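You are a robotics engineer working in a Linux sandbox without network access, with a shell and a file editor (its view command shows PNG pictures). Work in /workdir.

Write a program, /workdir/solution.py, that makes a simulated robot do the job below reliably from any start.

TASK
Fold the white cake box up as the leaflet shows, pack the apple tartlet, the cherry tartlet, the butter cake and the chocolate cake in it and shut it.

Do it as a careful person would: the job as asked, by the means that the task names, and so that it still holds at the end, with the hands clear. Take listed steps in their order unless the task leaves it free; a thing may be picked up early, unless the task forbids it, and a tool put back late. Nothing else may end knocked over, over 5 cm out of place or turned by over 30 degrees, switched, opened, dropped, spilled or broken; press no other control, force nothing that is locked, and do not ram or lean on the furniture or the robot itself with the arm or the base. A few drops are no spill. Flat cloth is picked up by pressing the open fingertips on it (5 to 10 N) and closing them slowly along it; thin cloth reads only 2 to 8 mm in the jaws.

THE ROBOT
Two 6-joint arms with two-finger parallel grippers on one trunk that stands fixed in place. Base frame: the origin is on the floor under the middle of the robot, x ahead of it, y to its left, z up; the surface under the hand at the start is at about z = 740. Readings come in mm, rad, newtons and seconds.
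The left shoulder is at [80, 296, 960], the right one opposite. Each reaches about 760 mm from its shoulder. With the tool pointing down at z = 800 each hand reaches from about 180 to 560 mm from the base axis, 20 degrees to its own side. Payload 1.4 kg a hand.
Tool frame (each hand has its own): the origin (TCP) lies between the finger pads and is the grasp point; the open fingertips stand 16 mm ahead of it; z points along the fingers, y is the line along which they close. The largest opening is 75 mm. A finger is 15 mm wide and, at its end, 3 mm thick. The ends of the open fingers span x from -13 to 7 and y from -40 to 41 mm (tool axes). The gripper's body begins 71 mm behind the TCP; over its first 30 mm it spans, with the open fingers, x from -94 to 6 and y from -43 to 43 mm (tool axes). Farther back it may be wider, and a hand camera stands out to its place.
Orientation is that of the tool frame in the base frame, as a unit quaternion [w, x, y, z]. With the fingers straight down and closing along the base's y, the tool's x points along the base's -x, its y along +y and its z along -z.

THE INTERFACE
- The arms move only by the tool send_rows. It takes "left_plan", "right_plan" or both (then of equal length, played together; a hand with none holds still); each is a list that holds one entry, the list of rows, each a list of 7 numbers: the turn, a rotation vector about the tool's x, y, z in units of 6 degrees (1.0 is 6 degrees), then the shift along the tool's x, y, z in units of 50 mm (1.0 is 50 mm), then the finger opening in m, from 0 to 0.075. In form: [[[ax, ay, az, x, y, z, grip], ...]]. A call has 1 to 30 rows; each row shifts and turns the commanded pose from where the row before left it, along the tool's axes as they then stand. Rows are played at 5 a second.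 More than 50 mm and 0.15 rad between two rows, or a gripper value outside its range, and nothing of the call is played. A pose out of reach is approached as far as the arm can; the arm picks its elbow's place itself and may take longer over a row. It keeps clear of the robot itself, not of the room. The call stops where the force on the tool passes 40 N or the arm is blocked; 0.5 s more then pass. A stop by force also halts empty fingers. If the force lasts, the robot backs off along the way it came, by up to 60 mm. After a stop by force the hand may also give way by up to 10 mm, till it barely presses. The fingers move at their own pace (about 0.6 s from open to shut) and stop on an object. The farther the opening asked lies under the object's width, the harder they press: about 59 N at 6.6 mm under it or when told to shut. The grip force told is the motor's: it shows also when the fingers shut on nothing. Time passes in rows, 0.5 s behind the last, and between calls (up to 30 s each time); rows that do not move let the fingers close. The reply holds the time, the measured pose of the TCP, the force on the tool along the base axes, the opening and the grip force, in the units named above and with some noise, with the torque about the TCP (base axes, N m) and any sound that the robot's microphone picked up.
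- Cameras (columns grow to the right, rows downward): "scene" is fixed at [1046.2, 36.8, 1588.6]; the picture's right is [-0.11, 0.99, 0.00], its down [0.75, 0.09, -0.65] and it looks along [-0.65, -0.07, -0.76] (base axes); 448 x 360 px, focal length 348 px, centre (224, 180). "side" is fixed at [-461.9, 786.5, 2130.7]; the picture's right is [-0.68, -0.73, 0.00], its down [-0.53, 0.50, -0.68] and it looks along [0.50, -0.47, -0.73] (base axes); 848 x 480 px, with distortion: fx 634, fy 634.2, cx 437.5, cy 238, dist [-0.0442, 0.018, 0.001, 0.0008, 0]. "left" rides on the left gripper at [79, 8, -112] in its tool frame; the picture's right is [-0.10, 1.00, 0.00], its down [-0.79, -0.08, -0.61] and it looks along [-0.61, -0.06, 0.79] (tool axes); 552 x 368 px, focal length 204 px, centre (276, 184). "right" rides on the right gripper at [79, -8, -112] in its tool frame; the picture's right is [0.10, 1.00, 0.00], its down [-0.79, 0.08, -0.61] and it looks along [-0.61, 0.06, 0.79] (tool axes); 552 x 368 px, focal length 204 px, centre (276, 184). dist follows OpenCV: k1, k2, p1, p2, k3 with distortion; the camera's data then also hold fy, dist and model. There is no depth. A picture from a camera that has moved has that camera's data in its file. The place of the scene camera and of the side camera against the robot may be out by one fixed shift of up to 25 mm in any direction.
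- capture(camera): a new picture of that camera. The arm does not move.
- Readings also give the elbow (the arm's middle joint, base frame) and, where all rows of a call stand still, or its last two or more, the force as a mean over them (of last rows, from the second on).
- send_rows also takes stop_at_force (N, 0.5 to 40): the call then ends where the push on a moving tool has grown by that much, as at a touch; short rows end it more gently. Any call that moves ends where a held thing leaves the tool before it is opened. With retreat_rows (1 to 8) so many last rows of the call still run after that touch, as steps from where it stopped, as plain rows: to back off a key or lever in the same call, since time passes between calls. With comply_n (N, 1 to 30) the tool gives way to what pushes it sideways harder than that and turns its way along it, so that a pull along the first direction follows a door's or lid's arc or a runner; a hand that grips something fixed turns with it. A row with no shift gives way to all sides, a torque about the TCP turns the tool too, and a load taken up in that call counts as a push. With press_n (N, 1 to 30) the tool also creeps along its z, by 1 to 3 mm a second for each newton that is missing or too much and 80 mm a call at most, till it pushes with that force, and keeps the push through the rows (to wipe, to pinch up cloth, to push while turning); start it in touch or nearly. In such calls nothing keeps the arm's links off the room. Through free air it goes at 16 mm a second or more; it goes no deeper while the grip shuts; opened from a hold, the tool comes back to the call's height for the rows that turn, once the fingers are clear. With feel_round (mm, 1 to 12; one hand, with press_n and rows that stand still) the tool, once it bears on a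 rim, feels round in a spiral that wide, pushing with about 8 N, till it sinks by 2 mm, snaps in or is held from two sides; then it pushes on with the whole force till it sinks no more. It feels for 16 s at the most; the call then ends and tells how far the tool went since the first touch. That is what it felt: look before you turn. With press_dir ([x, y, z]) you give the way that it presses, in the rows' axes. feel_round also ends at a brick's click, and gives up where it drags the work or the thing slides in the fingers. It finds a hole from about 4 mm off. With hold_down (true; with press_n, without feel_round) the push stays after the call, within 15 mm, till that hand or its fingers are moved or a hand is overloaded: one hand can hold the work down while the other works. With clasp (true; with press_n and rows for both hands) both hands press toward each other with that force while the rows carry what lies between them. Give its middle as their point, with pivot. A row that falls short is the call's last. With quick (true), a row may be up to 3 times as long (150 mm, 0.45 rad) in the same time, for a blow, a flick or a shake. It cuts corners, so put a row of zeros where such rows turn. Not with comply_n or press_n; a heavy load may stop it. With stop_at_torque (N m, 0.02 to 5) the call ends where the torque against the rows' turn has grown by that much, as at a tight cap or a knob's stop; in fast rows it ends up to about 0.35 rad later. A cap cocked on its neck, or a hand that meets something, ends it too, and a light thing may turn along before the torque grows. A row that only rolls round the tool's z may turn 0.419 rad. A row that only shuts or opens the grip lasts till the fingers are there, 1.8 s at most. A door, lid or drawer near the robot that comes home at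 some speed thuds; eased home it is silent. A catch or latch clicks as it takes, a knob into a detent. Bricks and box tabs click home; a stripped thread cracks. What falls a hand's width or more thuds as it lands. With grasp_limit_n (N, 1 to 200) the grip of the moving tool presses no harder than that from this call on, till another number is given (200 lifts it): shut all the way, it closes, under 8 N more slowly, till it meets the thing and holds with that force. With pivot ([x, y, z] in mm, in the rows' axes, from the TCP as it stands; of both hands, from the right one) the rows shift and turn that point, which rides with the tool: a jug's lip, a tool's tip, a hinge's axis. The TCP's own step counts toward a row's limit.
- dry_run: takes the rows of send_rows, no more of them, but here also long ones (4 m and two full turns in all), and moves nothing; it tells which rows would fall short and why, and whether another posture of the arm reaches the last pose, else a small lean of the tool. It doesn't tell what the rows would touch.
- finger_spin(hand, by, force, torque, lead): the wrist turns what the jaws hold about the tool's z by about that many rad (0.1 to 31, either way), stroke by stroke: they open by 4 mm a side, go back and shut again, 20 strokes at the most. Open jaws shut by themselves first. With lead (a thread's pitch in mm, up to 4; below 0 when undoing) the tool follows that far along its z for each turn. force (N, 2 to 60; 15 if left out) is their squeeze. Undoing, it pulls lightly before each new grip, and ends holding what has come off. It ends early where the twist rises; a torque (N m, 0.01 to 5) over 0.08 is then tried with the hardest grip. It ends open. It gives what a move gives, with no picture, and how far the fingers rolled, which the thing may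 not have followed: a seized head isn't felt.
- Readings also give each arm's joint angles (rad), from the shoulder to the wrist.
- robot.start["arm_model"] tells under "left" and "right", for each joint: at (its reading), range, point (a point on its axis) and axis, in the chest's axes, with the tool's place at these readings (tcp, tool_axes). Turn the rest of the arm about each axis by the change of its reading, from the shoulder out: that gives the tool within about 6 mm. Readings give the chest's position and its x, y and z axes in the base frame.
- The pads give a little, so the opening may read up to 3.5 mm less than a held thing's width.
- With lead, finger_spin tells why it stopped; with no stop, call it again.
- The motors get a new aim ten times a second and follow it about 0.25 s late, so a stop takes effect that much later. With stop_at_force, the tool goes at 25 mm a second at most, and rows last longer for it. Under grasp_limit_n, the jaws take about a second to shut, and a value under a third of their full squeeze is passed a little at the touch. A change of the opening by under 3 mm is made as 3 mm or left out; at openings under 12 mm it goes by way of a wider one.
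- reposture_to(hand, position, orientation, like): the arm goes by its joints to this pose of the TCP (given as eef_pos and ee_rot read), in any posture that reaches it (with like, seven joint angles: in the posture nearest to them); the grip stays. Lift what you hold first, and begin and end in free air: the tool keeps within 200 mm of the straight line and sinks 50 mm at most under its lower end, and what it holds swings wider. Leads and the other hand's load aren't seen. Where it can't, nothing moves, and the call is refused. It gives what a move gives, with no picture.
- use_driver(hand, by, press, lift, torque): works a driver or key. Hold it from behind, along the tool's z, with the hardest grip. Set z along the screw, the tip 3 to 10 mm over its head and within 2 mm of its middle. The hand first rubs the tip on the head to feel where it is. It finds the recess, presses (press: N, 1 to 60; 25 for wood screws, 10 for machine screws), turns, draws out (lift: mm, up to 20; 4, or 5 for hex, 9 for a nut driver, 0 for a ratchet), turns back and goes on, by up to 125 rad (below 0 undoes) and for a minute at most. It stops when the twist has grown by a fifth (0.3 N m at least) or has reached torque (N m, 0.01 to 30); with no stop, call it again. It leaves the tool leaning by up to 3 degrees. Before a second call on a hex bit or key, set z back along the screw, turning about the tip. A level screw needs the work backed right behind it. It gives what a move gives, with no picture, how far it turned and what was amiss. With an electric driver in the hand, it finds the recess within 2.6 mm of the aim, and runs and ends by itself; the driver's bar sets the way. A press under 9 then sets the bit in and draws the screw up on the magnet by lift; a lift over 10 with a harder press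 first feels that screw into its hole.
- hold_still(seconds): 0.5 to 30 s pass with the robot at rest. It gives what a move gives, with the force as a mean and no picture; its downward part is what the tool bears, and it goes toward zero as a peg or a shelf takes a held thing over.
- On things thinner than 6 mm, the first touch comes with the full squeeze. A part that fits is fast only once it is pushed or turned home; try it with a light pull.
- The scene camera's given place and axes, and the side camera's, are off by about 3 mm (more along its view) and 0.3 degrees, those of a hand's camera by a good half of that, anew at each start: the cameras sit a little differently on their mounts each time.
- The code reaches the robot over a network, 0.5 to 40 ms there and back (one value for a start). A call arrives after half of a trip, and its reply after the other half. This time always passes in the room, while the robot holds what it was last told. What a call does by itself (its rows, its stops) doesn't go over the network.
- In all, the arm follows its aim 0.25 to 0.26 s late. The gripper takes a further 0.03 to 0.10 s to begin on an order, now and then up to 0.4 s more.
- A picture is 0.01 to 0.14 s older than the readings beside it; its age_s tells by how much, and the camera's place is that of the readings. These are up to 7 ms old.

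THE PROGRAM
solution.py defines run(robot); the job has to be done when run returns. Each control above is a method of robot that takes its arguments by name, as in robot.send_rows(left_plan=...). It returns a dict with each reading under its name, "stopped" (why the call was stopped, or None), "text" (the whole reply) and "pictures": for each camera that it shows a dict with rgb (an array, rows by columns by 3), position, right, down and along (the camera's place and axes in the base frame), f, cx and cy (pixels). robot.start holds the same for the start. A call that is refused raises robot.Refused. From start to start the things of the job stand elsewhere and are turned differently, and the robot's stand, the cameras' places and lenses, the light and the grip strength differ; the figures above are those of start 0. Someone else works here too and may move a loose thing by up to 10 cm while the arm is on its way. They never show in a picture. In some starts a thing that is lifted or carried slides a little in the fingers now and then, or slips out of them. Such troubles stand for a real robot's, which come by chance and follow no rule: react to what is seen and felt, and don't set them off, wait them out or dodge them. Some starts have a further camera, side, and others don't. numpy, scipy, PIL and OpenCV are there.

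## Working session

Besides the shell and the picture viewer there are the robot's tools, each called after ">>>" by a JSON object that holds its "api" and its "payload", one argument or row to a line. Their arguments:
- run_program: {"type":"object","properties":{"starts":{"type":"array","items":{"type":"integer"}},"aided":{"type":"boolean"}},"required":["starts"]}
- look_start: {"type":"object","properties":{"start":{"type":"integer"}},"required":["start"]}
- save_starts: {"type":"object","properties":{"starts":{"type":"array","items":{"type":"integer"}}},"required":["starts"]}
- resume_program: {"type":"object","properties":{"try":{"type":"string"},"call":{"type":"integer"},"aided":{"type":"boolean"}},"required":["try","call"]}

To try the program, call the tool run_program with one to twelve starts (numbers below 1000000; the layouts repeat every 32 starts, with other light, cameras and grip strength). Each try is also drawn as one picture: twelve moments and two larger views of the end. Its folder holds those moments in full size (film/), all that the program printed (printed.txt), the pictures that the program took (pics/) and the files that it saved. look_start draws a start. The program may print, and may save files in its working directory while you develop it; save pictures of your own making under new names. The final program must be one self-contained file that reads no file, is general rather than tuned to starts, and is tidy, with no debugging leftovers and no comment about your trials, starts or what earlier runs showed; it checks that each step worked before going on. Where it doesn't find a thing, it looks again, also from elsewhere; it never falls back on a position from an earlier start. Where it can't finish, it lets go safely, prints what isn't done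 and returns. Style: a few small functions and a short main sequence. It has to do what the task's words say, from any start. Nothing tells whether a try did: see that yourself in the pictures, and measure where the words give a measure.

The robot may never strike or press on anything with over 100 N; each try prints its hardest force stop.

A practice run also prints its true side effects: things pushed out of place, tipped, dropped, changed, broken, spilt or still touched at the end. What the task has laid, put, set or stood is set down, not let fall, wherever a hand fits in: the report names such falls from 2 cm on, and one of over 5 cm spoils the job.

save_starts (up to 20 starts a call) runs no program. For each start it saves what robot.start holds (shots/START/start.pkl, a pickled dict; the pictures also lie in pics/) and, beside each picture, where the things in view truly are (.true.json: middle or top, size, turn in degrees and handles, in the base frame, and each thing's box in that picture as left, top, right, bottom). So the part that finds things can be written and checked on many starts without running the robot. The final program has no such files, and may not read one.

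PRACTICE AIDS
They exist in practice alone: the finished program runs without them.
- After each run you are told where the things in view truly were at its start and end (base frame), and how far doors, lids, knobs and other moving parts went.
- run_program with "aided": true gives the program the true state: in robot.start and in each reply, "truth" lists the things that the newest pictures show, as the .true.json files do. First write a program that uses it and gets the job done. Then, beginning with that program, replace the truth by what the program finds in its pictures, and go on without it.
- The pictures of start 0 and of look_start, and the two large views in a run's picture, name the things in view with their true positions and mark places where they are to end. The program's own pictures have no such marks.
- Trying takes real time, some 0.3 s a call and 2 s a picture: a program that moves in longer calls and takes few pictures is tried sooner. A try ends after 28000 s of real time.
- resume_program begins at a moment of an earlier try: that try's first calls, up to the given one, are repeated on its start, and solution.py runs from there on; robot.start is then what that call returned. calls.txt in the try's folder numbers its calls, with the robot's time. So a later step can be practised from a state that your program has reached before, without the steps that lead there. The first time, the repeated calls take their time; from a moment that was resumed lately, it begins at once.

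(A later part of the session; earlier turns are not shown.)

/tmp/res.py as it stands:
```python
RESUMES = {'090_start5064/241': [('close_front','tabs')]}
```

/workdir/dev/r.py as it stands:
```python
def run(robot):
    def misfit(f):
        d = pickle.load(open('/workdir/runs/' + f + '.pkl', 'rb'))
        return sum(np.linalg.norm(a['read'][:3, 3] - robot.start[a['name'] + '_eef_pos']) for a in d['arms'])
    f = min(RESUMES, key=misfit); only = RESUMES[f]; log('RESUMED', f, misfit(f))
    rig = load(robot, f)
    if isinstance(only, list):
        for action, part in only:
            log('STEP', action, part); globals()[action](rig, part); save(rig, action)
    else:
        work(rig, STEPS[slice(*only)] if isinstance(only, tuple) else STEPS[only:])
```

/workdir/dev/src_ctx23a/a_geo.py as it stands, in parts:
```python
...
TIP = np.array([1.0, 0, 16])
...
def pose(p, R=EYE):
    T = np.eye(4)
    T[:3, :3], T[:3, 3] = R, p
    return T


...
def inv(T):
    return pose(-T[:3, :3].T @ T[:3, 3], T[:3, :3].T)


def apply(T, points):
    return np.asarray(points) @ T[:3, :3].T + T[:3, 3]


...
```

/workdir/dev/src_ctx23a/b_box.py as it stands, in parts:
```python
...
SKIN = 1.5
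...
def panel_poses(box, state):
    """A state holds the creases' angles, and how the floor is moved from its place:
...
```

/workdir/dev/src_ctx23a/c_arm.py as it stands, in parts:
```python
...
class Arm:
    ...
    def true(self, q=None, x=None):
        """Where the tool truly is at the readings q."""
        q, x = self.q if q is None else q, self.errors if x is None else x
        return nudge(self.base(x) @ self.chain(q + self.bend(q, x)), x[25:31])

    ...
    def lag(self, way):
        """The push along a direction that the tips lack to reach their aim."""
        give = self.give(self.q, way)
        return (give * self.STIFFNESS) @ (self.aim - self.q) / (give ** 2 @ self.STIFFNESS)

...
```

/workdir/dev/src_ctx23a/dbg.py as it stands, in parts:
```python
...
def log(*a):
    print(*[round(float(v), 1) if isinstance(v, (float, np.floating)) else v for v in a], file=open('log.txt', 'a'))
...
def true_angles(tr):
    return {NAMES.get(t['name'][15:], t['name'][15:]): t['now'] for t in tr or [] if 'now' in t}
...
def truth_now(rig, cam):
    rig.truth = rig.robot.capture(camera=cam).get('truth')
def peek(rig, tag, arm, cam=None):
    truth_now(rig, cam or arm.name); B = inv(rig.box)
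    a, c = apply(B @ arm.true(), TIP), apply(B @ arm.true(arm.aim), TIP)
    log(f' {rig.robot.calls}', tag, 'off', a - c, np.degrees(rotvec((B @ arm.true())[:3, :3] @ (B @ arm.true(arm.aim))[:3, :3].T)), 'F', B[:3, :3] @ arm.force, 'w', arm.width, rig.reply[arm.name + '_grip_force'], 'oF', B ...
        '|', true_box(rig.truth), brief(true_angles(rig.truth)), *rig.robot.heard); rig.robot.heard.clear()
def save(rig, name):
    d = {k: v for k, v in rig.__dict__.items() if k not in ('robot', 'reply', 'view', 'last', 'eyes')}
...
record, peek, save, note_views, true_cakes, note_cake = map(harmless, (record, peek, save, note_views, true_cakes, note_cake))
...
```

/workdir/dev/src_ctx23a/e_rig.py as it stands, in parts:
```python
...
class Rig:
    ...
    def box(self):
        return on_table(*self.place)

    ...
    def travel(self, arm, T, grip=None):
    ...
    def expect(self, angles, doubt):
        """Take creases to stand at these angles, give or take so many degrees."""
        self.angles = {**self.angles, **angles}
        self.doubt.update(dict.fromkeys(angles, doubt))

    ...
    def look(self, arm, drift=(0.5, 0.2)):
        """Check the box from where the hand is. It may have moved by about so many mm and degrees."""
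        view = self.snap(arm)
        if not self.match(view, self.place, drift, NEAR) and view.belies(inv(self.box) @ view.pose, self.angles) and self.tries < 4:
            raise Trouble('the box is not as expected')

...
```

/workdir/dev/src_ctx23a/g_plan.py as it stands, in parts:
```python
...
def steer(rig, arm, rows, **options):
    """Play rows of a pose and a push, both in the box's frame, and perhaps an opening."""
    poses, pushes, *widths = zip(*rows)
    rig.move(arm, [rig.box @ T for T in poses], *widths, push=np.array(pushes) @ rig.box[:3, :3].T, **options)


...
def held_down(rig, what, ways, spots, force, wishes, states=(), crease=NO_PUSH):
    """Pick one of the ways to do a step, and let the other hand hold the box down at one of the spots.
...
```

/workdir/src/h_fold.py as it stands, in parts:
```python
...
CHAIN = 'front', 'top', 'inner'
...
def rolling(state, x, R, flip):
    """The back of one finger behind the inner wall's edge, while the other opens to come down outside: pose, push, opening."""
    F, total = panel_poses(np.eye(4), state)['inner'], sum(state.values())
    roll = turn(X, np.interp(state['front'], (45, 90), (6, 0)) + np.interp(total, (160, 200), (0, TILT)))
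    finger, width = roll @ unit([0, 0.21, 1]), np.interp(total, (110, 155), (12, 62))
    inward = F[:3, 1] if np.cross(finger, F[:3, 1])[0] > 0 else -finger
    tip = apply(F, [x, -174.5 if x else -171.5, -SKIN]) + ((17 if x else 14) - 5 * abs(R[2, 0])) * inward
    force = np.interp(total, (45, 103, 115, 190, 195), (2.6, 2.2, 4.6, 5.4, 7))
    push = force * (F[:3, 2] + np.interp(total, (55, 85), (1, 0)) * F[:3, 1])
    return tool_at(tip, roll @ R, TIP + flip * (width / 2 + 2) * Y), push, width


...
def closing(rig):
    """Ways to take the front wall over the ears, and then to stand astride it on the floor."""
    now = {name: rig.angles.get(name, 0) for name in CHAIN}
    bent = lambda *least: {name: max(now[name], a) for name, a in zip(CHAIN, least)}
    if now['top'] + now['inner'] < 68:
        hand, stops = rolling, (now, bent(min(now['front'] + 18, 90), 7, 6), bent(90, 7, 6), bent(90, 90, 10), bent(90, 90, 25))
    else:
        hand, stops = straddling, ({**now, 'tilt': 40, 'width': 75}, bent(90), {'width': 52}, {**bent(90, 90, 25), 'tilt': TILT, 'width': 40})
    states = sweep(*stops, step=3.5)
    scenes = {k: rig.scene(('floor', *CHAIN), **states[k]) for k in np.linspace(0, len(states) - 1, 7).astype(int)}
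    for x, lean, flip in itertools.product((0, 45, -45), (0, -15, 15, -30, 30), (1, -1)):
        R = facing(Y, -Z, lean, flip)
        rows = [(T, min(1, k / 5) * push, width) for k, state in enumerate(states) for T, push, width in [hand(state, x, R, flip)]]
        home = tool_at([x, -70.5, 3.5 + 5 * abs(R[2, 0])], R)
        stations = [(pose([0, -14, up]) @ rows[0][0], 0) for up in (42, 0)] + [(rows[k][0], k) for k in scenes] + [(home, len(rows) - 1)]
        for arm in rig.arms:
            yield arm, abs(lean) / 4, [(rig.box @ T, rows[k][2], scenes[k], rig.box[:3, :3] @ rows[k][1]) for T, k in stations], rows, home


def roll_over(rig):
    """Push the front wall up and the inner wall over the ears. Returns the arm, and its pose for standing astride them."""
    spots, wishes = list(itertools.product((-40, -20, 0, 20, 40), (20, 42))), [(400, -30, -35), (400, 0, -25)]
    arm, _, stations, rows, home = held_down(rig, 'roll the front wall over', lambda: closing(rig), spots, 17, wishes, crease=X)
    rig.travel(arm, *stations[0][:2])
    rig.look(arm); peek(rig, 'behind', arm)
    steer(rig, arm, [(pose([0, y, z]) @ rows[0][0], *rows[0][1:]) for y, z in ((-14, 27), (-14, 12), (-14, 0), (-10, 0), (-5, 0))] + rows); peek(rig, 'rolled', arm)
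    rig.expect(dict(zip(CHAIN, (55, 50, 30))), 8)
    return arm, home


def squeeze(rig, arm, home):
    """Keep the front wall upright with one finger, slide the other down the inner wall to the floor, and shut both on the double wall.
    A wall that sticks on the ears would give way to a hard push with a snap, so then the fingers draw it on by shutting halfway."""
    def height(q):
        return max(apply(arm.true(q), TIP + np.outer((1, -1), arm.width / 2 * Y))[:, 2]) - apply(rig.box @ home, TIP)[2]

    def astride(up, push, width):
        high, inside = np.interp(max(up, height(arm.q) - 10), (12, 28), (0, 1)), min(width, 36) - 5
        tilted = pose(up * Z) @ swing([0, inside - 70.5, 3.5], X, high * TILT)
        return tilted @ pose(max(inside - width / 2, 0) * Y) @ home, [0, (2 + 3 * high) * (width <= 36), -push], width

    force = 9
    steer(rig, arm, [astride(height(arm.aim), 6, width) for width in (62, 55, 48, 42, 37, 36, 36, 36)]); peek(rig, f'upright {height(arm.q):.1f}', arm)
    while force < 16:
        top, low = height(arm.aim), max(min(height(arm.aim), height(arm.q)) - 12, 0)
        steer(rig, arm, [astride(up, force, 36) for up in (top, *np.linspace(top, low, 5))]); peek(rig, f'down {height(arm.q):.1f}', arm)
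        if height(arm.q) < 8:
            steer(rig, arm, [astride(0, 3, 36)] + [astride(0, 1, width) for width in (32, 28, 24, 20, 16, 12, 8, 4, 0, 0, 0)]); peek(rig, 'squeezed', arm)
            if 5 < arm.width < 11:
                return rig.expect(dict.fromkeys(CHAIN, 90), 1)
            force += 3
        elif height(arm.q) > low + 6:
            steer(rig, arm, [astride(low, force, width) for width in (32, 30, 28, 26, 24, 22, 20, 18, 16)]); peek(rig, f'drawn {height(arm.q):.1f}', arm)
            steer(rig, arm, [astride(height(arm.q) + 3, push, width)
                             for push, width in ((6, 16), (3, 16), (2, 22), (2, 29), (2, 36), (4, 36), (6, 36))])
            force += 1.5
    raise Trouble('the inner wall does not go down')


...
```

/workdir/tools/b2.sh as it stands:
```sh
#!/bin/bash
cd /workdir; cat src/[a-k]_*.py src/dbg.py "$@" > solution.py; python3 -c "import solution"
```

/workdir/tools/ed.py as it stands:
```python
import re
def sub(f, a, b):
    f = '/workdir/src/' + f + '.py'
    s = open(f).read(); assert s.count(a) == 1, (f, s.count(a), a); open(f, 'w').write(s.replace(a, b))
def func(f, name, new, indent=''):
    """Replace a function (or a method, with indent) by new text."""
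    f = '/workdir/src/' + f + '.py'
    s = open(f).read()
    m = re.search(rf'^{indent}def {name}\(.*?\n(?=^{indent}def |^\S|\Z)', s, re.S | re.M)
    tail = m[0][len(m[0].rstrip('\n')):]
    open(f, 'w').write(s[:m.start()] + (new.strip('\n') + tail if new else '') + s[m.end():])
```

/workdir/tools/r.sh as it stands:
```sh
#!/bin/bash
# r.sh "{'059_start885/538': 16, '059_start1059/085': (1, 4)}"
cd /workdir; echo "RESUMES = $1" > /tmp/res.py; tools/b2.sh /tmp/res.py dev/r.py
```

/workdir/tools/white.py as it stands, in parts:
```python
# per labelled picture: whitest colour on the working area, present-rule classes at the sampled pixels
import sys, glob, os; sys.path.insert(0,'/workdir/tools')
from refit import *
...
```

>>> {"api": "resume_program", "payload": {
  "try": "090_start5064",
  "call": 241,
  "aided": true
}}

```text
start 5064: the program crashed; ended at 605 s after 42 calls; force stops 0; side effects: cake box is still touched; cake box front is still touched; cake box inner is still touched; picture: runs/092_start5064/film.png
truly, at the start (base frame, mm): white cake box middle [335.0, -4.0, 741.0], turned -86.0 degrees; apple tartlet middle [340.0, 368.0, 757.0], turned 116.0 degrees; white cake box inside top [337.0, -4.0, 743.0], turned -86.0 degrees; cherry tartlet middle [262.0, 331.0, 757.0], turned 156.0 degrees; butter cake middle [554.0, -258.0, 757.0], turned 179.0 degrees; chocolate cake middle [469.0, -272.0, 757.0], turned -141.0 degrees; white cake box right side middle [343.0, -114.0, 741.0], turned to 0.0 degrees (shut 90.0, open 0.0); white cake box right front ear middle [244.0, -121.0, 741.0], turned to -0.0 degrees (shut 90.0, open 0.0); white cake box front wall middle [238.0, -11.0, 741.0], turned to -0.0 degrees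 (shut 90.0, open 0.0); white cake box right back ear middle [440.0, -106.0, 741.0], turned to 0.0 degrees (shut 90.0, open 0.0); white cake box wall top middle [211.0, -13.0, 741.0], turned to -0.0 degrees (shut 90.0, open 0.0); white cake box inner wall middle [185.0, -15.0, 741.0], turned to 0.0 degrees (shut 90.0, open 0.0); white cake box left side middle [327.0, 106.0, 741.0], turned to 0.0 degrees (shut 90.0, open 0.0); white cake box back wall middle [433.0, 3.0, 741.0], turned to -0.0 degrees (shut 90.0, open 0.0); white cake box left front ear middle [228.0, 98.0, 741.0], turned to -0.0 degrees (shut 90.0, open 0.0); white cake box left back ear middle [424.0, 113.0, 741.0], turned to 0.0 degrees (shut 90.0, open 0.0)
truly, at the end (base frame, mm): white cake box middle [449.0, 34.0, 742.0], turned -50.0 degrees; apple tartlet middle [340.0, 368.0, 757.0], turned 116.0 degrees; white cake box inside top [450.0, 35.0, 743.0], turned -50.0 degrees; cherry tartlet middle [262.0, 331.0, 757.0], turned 156.0 degrees; butter cake middle [554.0, -258.0, 757.0], turned 179.0 degrees; chocolate cake middle [469.0, -272.0, 757.0], turned -141.0 degrees; white cake box front wall middle [380.0, -23.0, 759.0], turned to 49.4 degrees (shut 90.0, open 0.0); white cake box wall top middle [368.0, -34.0, 781.0], turned to 20.0 degrees (shut 90.0, open 0.0); white cake box inner wall middle [361.0, -39.0, 806.0], turned to 2.7 degrees (shut 90.0, open 0.0); white cake box right front ear middle [431.0, -64.0, 771.0], turned to 78.4 degrees (shut 90.0, open 0.0); white cake box left front ear middle [355.0, 34.0, 768.0], turned to 87.0 degrees (shut 90.0, open 0.0); white cake box left side middle [391.0, 102.0, 765.0], turned to 83.7 degrees (shut 90.0, open 0.0); white cake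 box right side middle [508.0, -36.0, 765.0], turned to 77.9 degrees (shut 90.0, open 0.0); white cake box left back ear middle [463.0, 128.0, 768.0], turned to 88.8 degrees (shut 90.0, open 0.0); white cake box right back ear middle [545.0, 30.0, 770.0], turned to 88.4 degrees (shut 90.0, open 0.0); white cake box back wall middle [523.0, 97.0, 742.0], turned to -0.0 degrees (shut 90.0, open 0.0)
truly, parts that move: white cake box right side turns from 90 (shut) to 0 (open) degrees: 0 at the start, 0 to 84.9 on the way, 77.9 at the end; white cake box right front ear turns from 90 (shut) to 0 (open) degrees: -0 at the start, -0 to 90.6 on the way, 78.4 at the end; white cake box front wall turns from 90 (shut) to 0 (open) degrees: -0 at the start, -0 to 90.6 on the way, 49.4 at the end; white cake box right back ear turns from 90 (shut) to 0 (open) degrees: 0 at the start, 0 to 88.7 on the way, 88.4 at the end; white cake box wall top turns from 90 (shut) to 0 (open) degrees: -0 at the start, -0 to 26.2 on the way, 20 at the end; white cake box inner wall turns from 90 (shut) to 0 (open) degrees: 0 at the start, 0 to 9.2 on the way, 2.7 at the end; white cake box left side turns from 90 (shut) to 0 (open) degrees: 0 at the start, 0 to 84.5 on the way, 83.7 at the end; white cake box back wall turns from 90 (shut) to 0 (open) degrees: -0 at the start, -0.3 to -0 on the way, -0 at the end
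Traceback (most recent call last):
  File "solution.py", line 1995, in run
    log('STEP', action, part); globals()[action](rig, part); save(rig, action)
                               ~~~~~~~~~~~~~~~~~^^^^^^^^^^^
  File "solution.py", line 1505, in close_front
    squeeze(rig, arm, home)
    ~~~~~~~^^^^^^^^^^^^^^^^
  File "solution.py", line 1464, in squeeze
    raise Trouble('the inner wall does not go down')
<run_path>.Trouble: the inner wall does not go down
```

```bash
cd /workdir; cut -c1-250 $(ls -d runs/*_start5064 | tail -1)/log.txt | head -40
```

```text
RESUMED 090_start5064/241 0.3
STEP close_front tabs
plan roll the front wall over ('right', 0.0) ('left', np.float64(1.0))
RESYNC left [-0.   0.3 -1.   1.   0.2 -0.6]
  look244 96 112 258 [-0.5 -1.6 -1.2 -0.2  0.2  0. ] rs:90~1/85 ls:91~1/84 
RESYNC right [ 0.1  0.3 -0.9  1.1 -0.8 -0.1]
  look249 107 127 186 [-0.6 -0.5  0.6 -0.1 -0.   0.1] ls:91~1/84 
 250 behind off [-2.3 -1.1 -1.6] [-0.2  0.6 -0.1] F [-0.2  0.3 -0.9] w 12.0 0.0 oF [ 0.6  0.1 17.9] | [414.   5. 741. -51.   0.] fro=18.3 lbe=89.0 lfe=86.7 ls=84.4 rbe=88.7 rfe=87.1 rs=84.9
 253 rolled off [  1.5 -44.7 -22. ] [-8.7 -1.3 -0.1] F [-1.   1.7 -0.2] w 60.5 0.2 oF [ 0.5 -0.3 17.6] | [414.   5. 741. -51.   0.] fro=40.4 lbe=89.0 lfe=87.3 ls=84.0 rbe=88.7 rfe=88.0 rs=84.5 top=16.6
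 255 upright 23.9 off [ 7.3 -2.3 -9.2] [-0.8 -1.3 -0.9] F [ 0.4 -3.7  0.9] w 36.8 1.0 oF [ 0.2  0.2 18. ] | [414.   5. 741. -51.   0.] fro=77.6 lbe=89.0 lfe=87.6 ls=83.9 rbe=88.7 rfe=88.0 rs=84.5 top=16.7
 257 down 11.7 off [ 6.7 -0.6 -0.2] [ 0.1 -1.9 -0.6] F [ 0.4 -4.1  7.5] w 36.8 0.9 oF [ 0.2 -0.4 17.4] | [414.   5. 741. -51.   0.] fro=84.5 inn=2.4 lbe=89.0 lfe=88.7 ls=83.9 rbe=88.7 rfe=88.8 rs=84.5 top=19.9
 259 down 10.7 off [ 6.1 -0.1 10.6] [ 0.4 -1.8 -0.4] F [ 0.5 -2.6 14.5] w 36.8 1.3 oF [ 0.3 -0.4 17.4] | [414.   5. 741. -51.   0.] fro=85.9 inn=2.5 lbe=89.0 lfe=88.9 ls=83.9 rbe=88.7 rfe=89.0 rs=84.5 top=20.1
 261 drawn 10.5 off [ 6.4  0.1 10.4] [ 0.6 -1.9 -0.3] F [ 0.9 -2.5 11.9] w 16.0 0.8 oF [ 0.6  0.3 18.2] | [414.   5. 741. -51.   0.] fro=86.6 inn=2.1 lbe=89.0 lfe=89.1 ls=83.9 rbe=88.7 rfe=89.1 rs=84.5 top=19.3
 264 down 11.0 off [ 6.3 -2.4  9.9] [-0.3 -2.  -0.3] F [ 1.2 -2.6 17.1] w 36.4 1.3 oF [ 1.1 -0.2 16.9] | [414.   5. 741. -51.   0.] fro=84.4 lbe=89.0 lfe=88.7 ls=83.8 rbe=88.7 rfe=88.8 rs=84.5 top=17.8
 266 drawn 11.6 off [ 7.  -0.4 10.5] [ 0.2 -2.1 -0.3] F [-0.  -2.7 14. ] w 15.1 2.0 oF [ 0.7 -0.2 17.3] | [414.   5. 741. -51.   0.] fro=86.8 lbe=89.0 lfe=89.1 ls=83.8 rbe=88.7 rfe=89.1 rs=84.5 top=15.8
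 269 down 10.2 off [ 6.4 -3.6  8.8] [-0.3 -2.1 -0.3] F [ 0.9 -4.  17.1] w 36.3 1.6 oF [ 1.8  0.2 17.6] | [414.   5. 741. -51.   0.] fro=82.6 inn=2.2 lbe=89.0 lfe=88.4 ls=83.8 rbe=88.7 rfe=88.5 rs=84.5 top=19.5
 271 drawn 11.3 off [ 6.8 -0.3 10. ] [ 0.3 -2.3 -0.3] F [ 0.2 -1.5 15.2] w 16.0 1.4 oF [-0.3 -1.7 17.3] | [414.   5. 741. -51.   0.] fro=86.5 lbe=89.0 lfe=89.0 ls=83.8 rbe=88.7 rfe=89.1 rs=84.5 top=16.4
 274 down 10.1 off [ 5.8 -2.9  8.5] [-0.  -2.4 -0.3] F [ 0.5 -3.3 18.7] w 36.5 1.3 oF [ 0.   0.4 18.2] | [414.   5. 741. -51.   0.] fro=83.5 inn=2.0 lbe=89.0 lfe=88.5 ls=83.8 rbe=88.7 rfe=88.6 rs=84.5 top=19.1
 276 drawn 10.8 off [ 7.  -0.9  9.2] [ 0.  -2.6 -0.4] F [ 0.5 -0.9 15.9] w 15.1 1.8 oF [ 0.7 -0.6 17.6] | [414.   5. 741. -51.   0.] fro=86.5 lbe=89.0 lfe=89.0 ls=83.8 rbe=88.7 rfe=89.1 rs=84.5 top=17.0
 279 down 10.0 off [ 6.2 -4.5  8.9] [-0.6 -2.5 -0.3] F [ 0.6 -3.4 20.4] w 36.5 2.2 oF [ 0.   0.5 16.9] | [414.   5. 741. -51.   0.] fro=81.5 inn=2.9 lbe=89.0 lfe=88.2 ls=83.7 rbe=88.7 rfe=88.3 rs=84.5 top=20.7
STOP stopped in row 9 (right hand): the held thing left the tool; the commanded pose is now the measured one
 282 drawn 6.7 off [  8.  -15.    5.3] [-3.2 -2.7 -0.1] F [-0.3 -3.1 24.1] w 17.6 14.2 oF [-0.2  0.3  1.1] | [417.   7. 742. -51.   0.] fro=63.7 lbe=88.9 lfe=87.4 ls=83.7 rbe=88.6 rfe=82.6 rs=78.8 top=26.2
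```

```bash
cd /workdir; cat > /tmp/roll.py <<'E'
def roll_probe(rig, _):
    spots, wishes = list(itertools.product((-40, -20, 0, 20, 40), (20, 42))), [(400, -30, -35), (400, 0, -25)]
    arm, _, stations, rows, home = held_down(rig, 'roll the front wall over', lambda: closing(rig), spots, 17, wishes, crease=X)
    rig.travel(arm, *stations[0][:2])
    rig.look(arm); peek(rig, 'behind', arm)
    steer(rig, arm, [(pose([0, y, z]) @ rows[0][0], *rows[0][1:]) for y, z in ((-14, 27), (-14, 12), (-14, 0), (-10, 0), (-5, 0))])
    for k in range(0, len(rows), 5):
        steer(rig, arm, rows[k:k + 5]); truth_now(rig, arm.name)
        a = true_angles(rig.truth); F = inv(panel_poses(rig.box, a)['inner'])
        def tips(q):
            P = apply(arm.true(q), TIP + np.outer((1, -1), (arm.width / 2 + 2) * Y)); return P[np.argsort(-apply(inv(rig.box), P)[:, 1])]
        t, ta = tips(arm.q), tips(arm.aim)
        log(k, [round(a.get(n, 0)) for n in CHAIN], 'on wall', apply(F, t[0]) + (0, 171.5, 1.5), 'box', apply(inv(rig.box), t)[:, 1:].ravel(), 'off', (t[0] - ta[0]) @ rig.box[:3, :3], 'push', rows[min(k + 4, len(rows) - 1)][1], 'F', arm.force @ rig.box[:3, :3], 'w', arm.width)
    rig.expect(dict(zip(CHAIN, (55, 50, 30))), 8)
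E
echo "RESUMES = {'090_start5064/241': [('roll_probe','tabs')]}" > /tmp/res.py; tools/b2.sh /tmp/res.py /tmp/roll.py dev/r.py; grep -h felt runs/090_start5064/log.txt | tr '\n' ' '
```

```text
   felt -1.9    felt -4.9    felt -4.8    felt -2.4 
```

>>> {"api": "resume_program", "payload": {
  "try": "090_start5064",
  "call": 241,
  "aided": true
}}

```text
start 5064: the program ran to its end; ended at 572 s after 30 calls; force stops 0; side effects: cake box is still touched; cake box front is still touched; picture: runs/093_start5064/film.png
truly, at the start (base frame, mm): white cake box middle [335.0, -4.0, 741.0], turned -86.0 degrees; apple tartlet middle [340.0, 368.0, 757.0], turned 116.0 degrees; white cake box inside top [337.0, -4.0, 743.0], turned -86.0 degrees; cherry tartlet middle [262.0, 331.0, 757.0], turned 156.0 degrees; butter cake middle [554.0, -258.0, 757.0], turned 179.0 degrees; chocolate cake middle [469.0, -272.0, 757.0], turned -141.0 degrees; white cake box right side middle [343.0, -114.0, 741.0], turned to 0.0 degrees (shut 90.0, open 0.0); white cake box right front ear middle [244.0, -121.0, 741.0], turned to -0.0 degrees (shut 90.0, open 0.0); white cake box front wall middle [238.0, -11.0, 741.0], turned to -0.0 degrees (shut 90.0, open 0.0); white cake box right back ear middle [440.0, -106.0, 741.0], turned to 0.0 degrees (shut 90.0, open 0.0); white cake box wall top middle [211.0, -13.0, 741.0], turned to -0.0 degrees (shut 90.0, open 0.0); white cake box inner wall middle [185.0, -15.0, 741.0], turned to 0.0 degrees (shut 90.0, open 0.0); white cake box left side middle [327.0, 106.0, 741.0], turned to 0.0 degrees (shut 90.0, open 0.0); white cake box back wall middle [433.0, 3.0, 741.0], turned to -0.0 degrees (shut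 90.0, open 0.0); white cake box left front ear middle [228.0, 98.0, 741.0], turned to -0.0 degrees (shut 90.0, open 0.0); white cake box left back ear middle [424.0, 113.0, 741.0], turned to 0.0 degrees (shut 90.0, open 0.0)
truly, at the end (base frame, mm): white cake box middle [414.0, 5.0, 741.0], turned -51.0 degrees; apple tartlet middle [340.0, 368.0, 757.0], turned 116.0 degrees; white cake box inside top [416.0, 6.0, 743.0], turned -51.0 degrees; cherry tartlet middle [262.0, 331.0, 757.0], turned 156.0 degrees; butter cake middle [554.0, -258.0, 757.0], turned 179.0 degrees; chocolate cake middle [469.0, -272.0, 757.0], turned -141.0 degrees; white cake box wall top middle [327.0, -65.0, 775.0], turned to 16.2 degrees (shut 90.0, open 0.0); white cake box front wall middle [342.0, -53.0, 757.0], turned to 40.5 degrees (shut 90.0, open 0.0); white cake box inner wall middle [316.0, -74.0, 797.0], turned to 1.1 degrees (shut 90.0, open 0.0); white cake box back wall middle [490.0, 66.0, 741.0], turned to 0.0 degrees (shut 90.0, open 0.0); white cake box left back ear middle [430.0, 98.0, 768.0], turned to 89.0 degrees (shut 90.0, open 0.0); white cake box right back ear middle [509.0, 1.0, 767.0], turned to 88.7 degrees (shut 90.0, open 0.0); white cake box left front ear middle [320.0, 6.0, 768.0], turned to 87.3 degrees (shut 90.0, open 0.0); white cake box right front ear middle [396.0, -87.0, 768.0], turned to 88.0 degrees (shut 90.0, open 0.0); white cake box left side middle [358.0, 74.0, 765.0], turned to 84.0 degrees (shut 90.0, open 0.0); white cake box right side middle [470.0, -65.0, 765.0], turned to 84.5 degrees (shut 90.0, open 0.0)
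truly, parts that move: white cake box right side turns from 90 (shut) to 0 (open) degrees: 0 at the start, 0 to 84.9 on the way, 84.5 at the end; white cake box right front ear turns from 90 (shut) to 0 (open) degrees: -0 at the start, -0 to 98.6 on the way, 88 at the end; white cake box front wall turns from 90 (shut) to 0 (open) degrees: -0 at the start, -0 to 91.1 on the way, 40.5 at the end; white cake box right back ear turns from 90 (shut) to 0 (open) degrees: 0 at the start, 0 to 88.7 on the way, 88.7 at the end; white cake box wall top turns from 90 (shut) to 0 (open) degrees: -0 at the start, -0 to 38.8 on the way, 16.2 at the end; white cake box inner wall turns from 90 (shut) to 0 (open) degrees: 0 at the start, 0 to 14.4 on the way, 1.1 at the end; white cake box left side turns from 90 (shut) to 0 (open) degrees: 0 at the start, 0 to 84.5 on the way, 84 at the end; white cake box back wall turns from 90 (shut) to 0 (open) degrees: -0 at the start, -0 to -0 on the way, 0 at the end
```

```bash
cd /workdir; cut -c1-250 $(ls -d runs/*_start5064 | tail -1)/log.txt | head -40
```

```text
RESUMED 090_start5064/241 0.3
STEP roll_probe tabs
plan roll the front wall over ('right', 0.0) ('left', np.float64(1.0))
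  look243 99 115 259 [-0.7 -1.3 -1.  -0.2  0.2  0. ] rs:90~1/85 ls:91~1/84 
  look247 103 129 188 [-0.2 -0.8  0.9 -0.1 -0.1  0.2] ls:91~1/84 
 248 behind off [-4.1 -1.2  1.5] [-0.3  0.9  0. ] F [0.8 0.3 0. ] w 12.0 0.0 oF [-0.4 -1.4 18. ] | [414.   5. 741. -51.   0.] fro=18.3 lbe=89.0 lfe=86.7 ls=84.4 rbe=88.7 rfe=87.1 rs=84.9
0 [32, 5, 4] on wall [-4.7  7.3 -6.4] box [-152.4   47.6 -168.1   45.8] off [-4.7  3.8  5.5] push [0.  2.9 0.3] F [-0.7 -1.8 -0.7] w 11.8
5 [47, 9, 8] on wall [-4.2  9.1 -2.9] box [-129.6   70.2 -145.2   68.3] off [-4.3  5.6  5.9] push [ 0.   3.2 -0.6] F [ 0.  -4.8  1.1] w 11.7
10 [64, 9, 8] on wall [-3.7  9.4 -0.3] box [-103.7   83.9 -119.5   82.4] off [-3.8  7.5  5.7] push [ 0.   2.5 -0.1] F [-0.2 -3.5 -0.1] w 11.9
15 [82, 8, 7] on wall [-2.9  9.   2.2] box [-76.4  89.1 -92.3  88.2] off [-3.   7.9  4.6] push [ 0.   2.3 -0.1] F [ 1.  -4.  -0.5] w 11.9
20 [91, 12, 10] on wall [-3.2  8.1  3.6] box [-56.7  87.3 -72.5  86.9] off [-3.2  7.1  3.8] push [ 0.   3.4 -1.3] F [-0.4 -4.4  0.8] w 11.8
25 [91, 22, 14] on wall [-2.7  3.8  4.9] box [-43.7  84.5 -80.   83.4] off [-2.8  9.6  5.9] push [ 0.   3.7 -2.9] F [-0.1 -3.4  2.3] w 32.3
30 [91, 39, 14] on wall [-1.3  0.5  5.8] box [-31.2  75.4 -87.8  72.6] off [-1.3 13.7  4.7] push [ 0.   2.7 -4.1] F [-0.5 -1.4  3. ] w 52.7
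35 [62, 16, 1] on wall [-0.5 52.  58.1] box [ -40.6   51.9 -105.2   50.7] off [-0.5 -0.3 -8.7] push [ 0.   1.4 -4.9] F [ 0.3  2.2 -0.5] w 60.6
40 [50, 16, 1] on wall [-0.6 73.6 46.1] box [ -54.2   33.2 -118.6   27.9] off [ -0.7 -16.1 -16.1] push [ 0.  -0.3 -5.3] F [-0.1  1.5  0.1] w 60.6
45 [47, 16, 1] on wall [-1.8 84.  13.6] box [ -80.7   10.9 -145.     5.1] off [ -1.8 -41.4 -29.3] push [ 0.  -2.3 -6.6] F [ 0.6  1.6 -0.6] w 60.6
50 [40, 16, 1] on wall [-1.5 84.4 12.5] box [ -82.5    9.2 -146.8    2.7] off [ -1.5 -42.2 -28.1] push [ 0.  -3.  -6.3] F [-0.5  0.4  0.5] w 60.7
SAVED roll_probe at call 271
```

```bash
cd /workdir; python3 - <<'E'
import sys; sys.path.insert(0,'/workdir/tools')
from ed import *
f='h_fold'
sub(f, "np.interp(total, (110, 155), (12, 62))\n", "np.interp(total, (110, 155), (12, 56))\n")
sub(f, """    tip = apply(F, [x, -174.5 if x else -171.5, -SKIN]) + ((17 if x else 14) - 5 * abs(R[2, 0])) * inward
    force = np.interp(total, (45, 103, 115, 190, 195), (2.6, 2.2, 4.6, 5.4, 7))
""", """    tab = 3 if x else 0
    tip = apply(F, [x, -171.5 - tab, -SKIN]) + (np.interp(total, (20, 60), (14, 21)) + tab - 5 * abs(R[2, 0])) * inward
    force = np.interp(total, (45, 103, 115, 190, 195), (2.6, 2.4, 5.4, 6.4, 8))
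""")
sub(f, """        hand, stops = rolling, (now, bent(min(now['front'] + 18, 90), 7, 6), bent(90, 7, 6), bent(90, 90, 10), bent(90, 90, 25))
""", """        taut = 1.3 * now['top'] + 7, 1.3 * now['inner'] + 6
        hand, stops = rolling, (now, bent(min(now['front'] + 18, 90), *taut), bent(90, *taut), bent(90, 90, taut[1] + 4), bent(90, 90, taut[1] + 19))
""")
sub(f, """    steer(rig, arm, [(pose([0, y, z]) @ rows[0][0], *rows[0][1:]) for y, z in ((-14, 27), (-14, 12), (-14, 0), (-10, 0), (-5, 0))] + rows); peek(rig, 'rolled', arm)
""", """    steer(rig, arm, [(pose([0, y, z]) @ rows[0][0], *rows[0][1:]) for y, z in ((-14, 27), (-14, 12), (-14, 0), (-10, 0), (-5, 0))])
    more = np.zeros(3)
    for k in range(0, len(rows), 5):
        steer(rig, arm, [(T, push + more, width) for T, push, width in rows[k:k + 5]]); peek(rig, f'roll {more}', arm)
        more = np.clip(more + [0, *(0.5 * arm.lag(rig.box[:3, :3] @ way) for way in (Y, Z))], -4, 4)
    peek(rig, 'rolled', arm)
""")
sub(f, '''    """Push the front wall up and the inner wall over the ears. Returns the arm, and its pose for standing astride them."""''',
 '''    """Push the front wall up and the inner wall over the ears, learning the force that keeps the fingertip on its way.
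    Returns the arm, and its pose for standing astride them."""''')
sub(f, "(62, 55, 48, 42, 37, 36, 36, 36)", "(56, 49, 42, 37, 36, 36, 36)")
sub('dbg', """    truth_now(rig, cam or arm.name); B = inv(rig.box)
""", """    truth_now(rig, cam or arm.name); B = inv(rig.box)
    if tag.startswith('roll '):
        a = true_angles(rig.truth); P = apply(arm.true(), TIP + np.outer((1, -1), (arm.width / 2 + 2) * Y)); P = P[np.argsort(-apply(B, P)[:, 1])]
        return log('  ', tag, [round(a.get(n, 0)) for n in CHAIN], 'on wall', (apply(inv(panel_poses(rig.box, a)['inner']), P[0]) + (0, 171.5, 1.5))[1:], 'off', (apply(B @ arm.true(), TIP) - apply(B @ arm.true(arm.aim), TIP))[1:], 'F', (B[:3, :3] @ arm.force)[1:])
""")
E
tools/r.sh "{'090_start5064/241': [('close_front','tabs')]}"
```

```text
(no output)
```

>>> {"api": "resume_program", "payload": {
  "try": "090_start5064",
  "call": 241,
  "aided": true
}}

```text
start 5064: the program ran to its end; ended at 632 s after 62 calls; force stops 0; side effects: none; picture: runs/094_start5064/film.png
truly, at the start (base frame, mm): white cake box middle [335.0, -4.0, 741.0], turned -86.0 degrees; apple tartlet middle [340.0, 368.0, 757.0], turned 116.0 degrees; white cake box inside top [337.0, -4.0, 743.0], turned -86.0 degrees; cherry tartlet middle [262.0, 331.0, 757.0], turned 156.0 degrees; butter cake middle [554.0, -258.0, 757.0], turned 179.0 degrees; chocolate cake middle [469.0, -272.0, 757.0], turned -141.0 degrees; white cake box right side middle [343.0, -114.0, 741.0], turned to 0.0 degrees (shut 90.0, open 0.0); white cake box right front ear middle [244.0, -121.0, 741.0], turned to -0.0 degrees (shut 90.0, open 0.0); white cake box front wall middle [238.0, -11.0, 741.0], turned to -0.0 degrees (shut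 90.0, open 0.0); white cake box right back ear middle [440.0, -106.0, 741.0], turned to 0.0 degrees (shut 90.0, open 0.0); white cake box wall top middle [211.0, -13.0, 741.0], turned to -0.0 degrees (shut 90.0, open 0.0); white cake box inner wall middle [185.0, -15.0, 741.0], turned to 0.0 degrees (shut 90.0, open 0.0); white cake box left side middle [327.0, 106.0, 741.0], turned to 0.0 degrees (shut 90.0, open 0.0); white cake box back wall middle [433.0, 3.0, 741.0], turned to -0.0 degrees (shut 90.0, open 0.0); white cake box left front ear middle [228.0, 98.0, 741.0], turned to -0.0 degrees (shut 90.0, open 0.0); white cake box left back ear middle [424.0, 113.0, 741.0], turned to 0.0 degrees (shut 90.0, open 0.0)
truly, at the end (base frame, mm): white cake box middle [413.0, 4.0, 742.0], turned -51.0 degrees; apple tartlet middle [340.0, 368.0, 757.0], turned 116.0 degrees; white cake box inside top [414.0, 5.0, 743.0], turned -51.0 degrees; cherry tartlet middle [262.0, 331.0, 757.0], turned 156.0 degrees; butter cake middle [554.0, -258.0, 757.0], turned 179.0 degrees; chocolate cake middle [469.0, -272.0, 757.0], turned -141.0 degrees; white cake box wall top middle [357.0, -41.0, 789.0], turned to 89.0 degrees (shut 90.0, open 0.0); white cake box inner wall middle [360.0, -38.0, 765.0], turned to 90.1 degrees (shut 90.0, open 0.0); white cake box front wall middle [355.0, -43.0, 765.0], turned to 89.4 degrees (shut 90.0, open 0.0); white cake box left front ear middle [321.0, 4.0, 765.0], turned to 89.6 degrees (shut 90.0, open 0.0); white cake box right front ear middle [393.0, -86.0, 765.0], turned to 89.6 degrees (shut 90.0, open 0.0); white cake box left side middle [358.0, 72.0, 765.0], turned to 89.2 degrees (shut 90.0, open 0.0); white cake box right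 side middle [467.0, -64.0, 765.0], turned to 89.2 degrees (shut 90.0, open 0.0); white cake box left back ear middle [431.0, 95.0, 765.0], turned to 88.8 degrees (shut 90.0, open 0.0); white cake box right back ear middle [506.0, 1.0, 765.0], turned to 88.4 degrees (shut 90.0, open 0.0); white cake box back wall middle [489.0, 65.0, 742.0], turned to -0.0 degrees (shut 90.0, open 0.0)
truly, parts that move: white cake box right side turns from 90 (shut) to 0 (open) degrees: 0 at the start, 0 to 90 on the way, 89.2 at the end; white cake box right front ear turns from 90 (shut) to 0 (open) degrees: -0 at the start, -0 to 106 on the way, 89.6 at the end; white cake box front wall turns from 90 (shut) to 0 (open) degrees: -0 at the start, -0 to 91.6 on the way, 89.4 at the end; white cake box right back ear turns from 90 (shut) to 0 (open) degrees: 0 at the start, 0 to 88.7 on the way, 88.4 at the end; white cake box wall top turns from 90 (shut) to 0 (open) degrees: -0 at the start, -0 to 98.2 on the way, 89 at the end; white cake box inner wall turns from 90 (shut) to 0 (open) degrees: 0 at the start, 0 to 108.6 on the way, 90.1 at the end; white cake box left side turns from 90 (shut) to 0 (open) degrees: 0 at the start, 0 to 90 on the way, 89.2 at the end; white cake box back wall turns from 90 (shut) to 0 (open) degrees: -0 at the start, -0.8 to -0 on the way, -0 at the end
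```

```bash
cd /workdir; cut -c1-230 $(ls -d runs/*_start5064 | tail -1)/log.txt | head -40
```

```text
RESUMED 090_start5064/241 0.3
STEP close_front tabs
plan roll the front wall over ('right', 3.8) ('left', np.float64(6.0))
  look243 42 49 179 [-0.3 -0.3  2.9 -0.1 -0.   0.1] rs:90~1/85 ls:90~1/84 
  look247 90 111 120 [ 0.4  0.5 -0.5 -0.  -0.   0.1] rs:90~1/85 ls:90~1/84 
 248 behind off [-3.9 -1.3  0.7] [-0.1  0.9  0.1] F [0.1 0.6 1.1] w 12.0 0.2 oF [-0.5 -0.9 16.8] | [414.   5. 741. -51.   0.] fro=18.3 lbe=89.0 lfe=86.7 ls=84.4 rbe=88.7 rfe=87.1 rs=84.9
   roll [0. 0. 0.] [30, 4, 4] on wall [ 4.8 -9.9] off [1.1 4.9] F [-2.3 -0.4]
   roll [ 0.  -0.1 -1.6] [36, 8, 7] on wall [ 7.1 -8.2] off [-9.2 -1. ] F [-6.7  1.9]
   roll [ 0.   0.4 -1.4] [58, 12, 11] on wall [10.6 -2.4] off [3.4 7.4] F [-5.5  3.7]
   roll [ 0.   0.2 -3.2] [84, 7, 6] on wall [18.7  1. ] off [9.1 0.7] F [-3.1  0.1]
   roll [ 0.  -0.3 -3.4] [91, 11, 8] on wall [21.5  2.4] off [ 1.8 -2.4] F [-4.7  2.2]
   roll [ 0.  -0.4 -2.9] [91, 20, 13] on wall [19.7  2.9] off [ 1.1 -0.1] F [-3.9  5.1]
   roll [ 0.  -0.4 -2.9] [92, 43, 14] on wall [17.4  3.5] off [ 5.2 -2.5] F [-1.2  5. ]
   roll [ 0.  -0.7 -2.4] [91, 62, 13] on wall [16.5  3.1] off [ 5.5 -2.9] F [2.3 2.9]
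   roll [ 0.  -1.  -1.8] [85, 86, 12] on wall [17.2  4.3] off [-1.6 -4.4] F [3.1 5.2]
   roll [ 0.  -0.9 -1. ] [83, 93, 15] on wall [18.1  5.1] off [-4.3 -0.9] F [3.5 7.5]
   roll [ 0.  -0.7 -0.9] [83, 93, 15] on wall [18.2  5.1] off [-3.5  1.1] F [4.3 7.7]
 272 rolled off [ 0.  -3.5  1.1] [-0.7  0.2 -0.7] F [-0.5  4.3  7.7] w 55.3 2.3 oF [-0.3 -1.1 17.6] | [414.   5. 741. -51.   0.] fro=83.0 inn=14.9 lbe=89.0 lfe=89.2 ls=89.9 rbe=88.7 rfe=89.2 rs=89.9 top=92.7
 274 upright 35.8 off [-3.3  1.7  1.3] [ 0.5  0.9 -0.9] F [ 1.7 -5.7  3.5] w 35.6 4.3 oF [ 0.1 -0.8 17.1] | [414.   5. 741. -51.   0.] fro=90.5 inn=12.2 lbe=89.0 lfe=90.0 ls=89.3 rbe=88.7 rfe=90.0 rs=89.3 top=90.1
 276 down 25.4 off [-3.   1.4  3.1] [ 0.3  0.9 -0.9] F [-0.8 -5.2  8.2] w 35.2 2.4 oF [-0.2 -0.5 17.4] | [414.   5. 741. -51.   0.] fro=90.5 inn=21.0 lbe=89.0 lfe=90.0 ls=90.0 rbe=88.7 rfe=90.0 rs=90.0 top=98.2
 278 down 9.6 off [-2.9  1.6 -0.7] [ 0.1  0.8 -0.6] F [-1.1 -3.7  6.2] w 35.2 1.8 oF [-0.2 -1.2 17.2] | [414.   5. 741. -51.   0.] fro=90.5 inn=41.1 lbe=89.0 lfe=90.0 ls=90.0 rbe=88.7 rfe=90.0 rs=90.0 top=98.0
 280 down -4.9 off [-3.   1.3 -5. ] [ 0.2  0.7 -0.6] F [ 0.5 -1.3  3.4] w 35.3 2.3 oF [-0.4  0.  17.9] | [414.   5. 741. -51.   0.] fro=90.5 inn=49.7 lbe=89.0 lfe=89.9 ls=90.0 rbe=88.7 rfe=89.9 rs=90.0 top=97.6
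 282 squeezed off [-3.1  3.  -3.6] [ 0.4  0.5 -0.4] F [-0.2  0.8 -4.4] w 8.8 23.9 oF [-0.2 -0.7 18.2] | [415.   5. 741. -51.   0.] fro=89.9 inn=108.3 lbe=89.0 lfe=89.6 ls=88.4 rbe=88.7 rfe=89.6 rs=88.4 top=71.9
SHORT row 4 (row 4: the arm would meet the other arm; short by 4.0 mm
 289 seated off [-2.3 -0.9  1.1] [-0.3  0.5 -0.4] F [ 0.3 -0.5  0.5] w 8.9 23.5 oF [ 0.5  1.5 -0.1] | [413.   3. 742. -51.   0.] fro=90.0 inn=107.1 lbe=88.8 lfe=89.6 ls=88.5 rbe=88.5 rfe=89.6 rs=88.5 top=73.1
 292 seated off [-1.4 -0.3 -2.3] [-0.4  0.4 -0.4] F [ 0.5  0.8 -0.3] w 9.2 7.9 oF [ 1.7 -0.2  0.7] | [413.   4. 749. -51.   1.] fro=89.6 inn=99.5 lbe=88.8 lfe=89.6 ls=88.8 rbe=88.4 rfe=89.6 rs=88.8 top=81.0 heard=click, click
 294 standing 2 off [-0.6  1.9  3.4] [-0.1  0.4 -0.5] F [ 0.1  0.2 -1.3] w 24.4 0.0 oF [0.6 0.9 0.4] | [413.   4. 742. -51.   0.] fro=89.5 inn=98.4 lbe=88.8 lfe=89.6 ls=88.8 rbe=88.4 rfe=89.6 rs=88.8 top=80.6
  look295 104 130 147 [ 1.5  1.1  0.7  0.   0.6 -0.5] top:90~1/81 inn:90~1/98 
plan press the tabs home ('right', 0.0)
  look297 178 198 316 [ 2.5  0.2  0.8 -0.1 -0.6  0.6] top:90~1/81 inn:90~1/98 
 299 pressed off [-2.  -0.3 -7.9] [-0.2  0.2  0. ] F [-0.8 -3.2 28.3] w 0.0 36.5 oF [-0.4  0.6  0.2] | [413.   4. 742. -51.   0.] fro=90.5 inn=90.2 lbe=88.8 lfe=90.6 ls=89.2 rbe=88.4 rfe=90.6 rs=89.2 top=88.9
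 302 locked 2 off [-2.3  2.   3.3] [0.1 0.6 0. ] F [-0.2  1.8 -1.5] w 0.0 37.1 oF [ 1.3  0.6 -0.1] | [413.   4. 742. -51.   0.] fro=89.4 inn=90.1 lbe=88.8 lfe=89.6 ls=89.2 rbe=88.4 rfe=89.6 rs=89.2 top=89.0
  look303 192 201 313 [ 0.8 -0.4  0.6  0.1 -0.1  0.1]  
SAVED close_front at call 303
```

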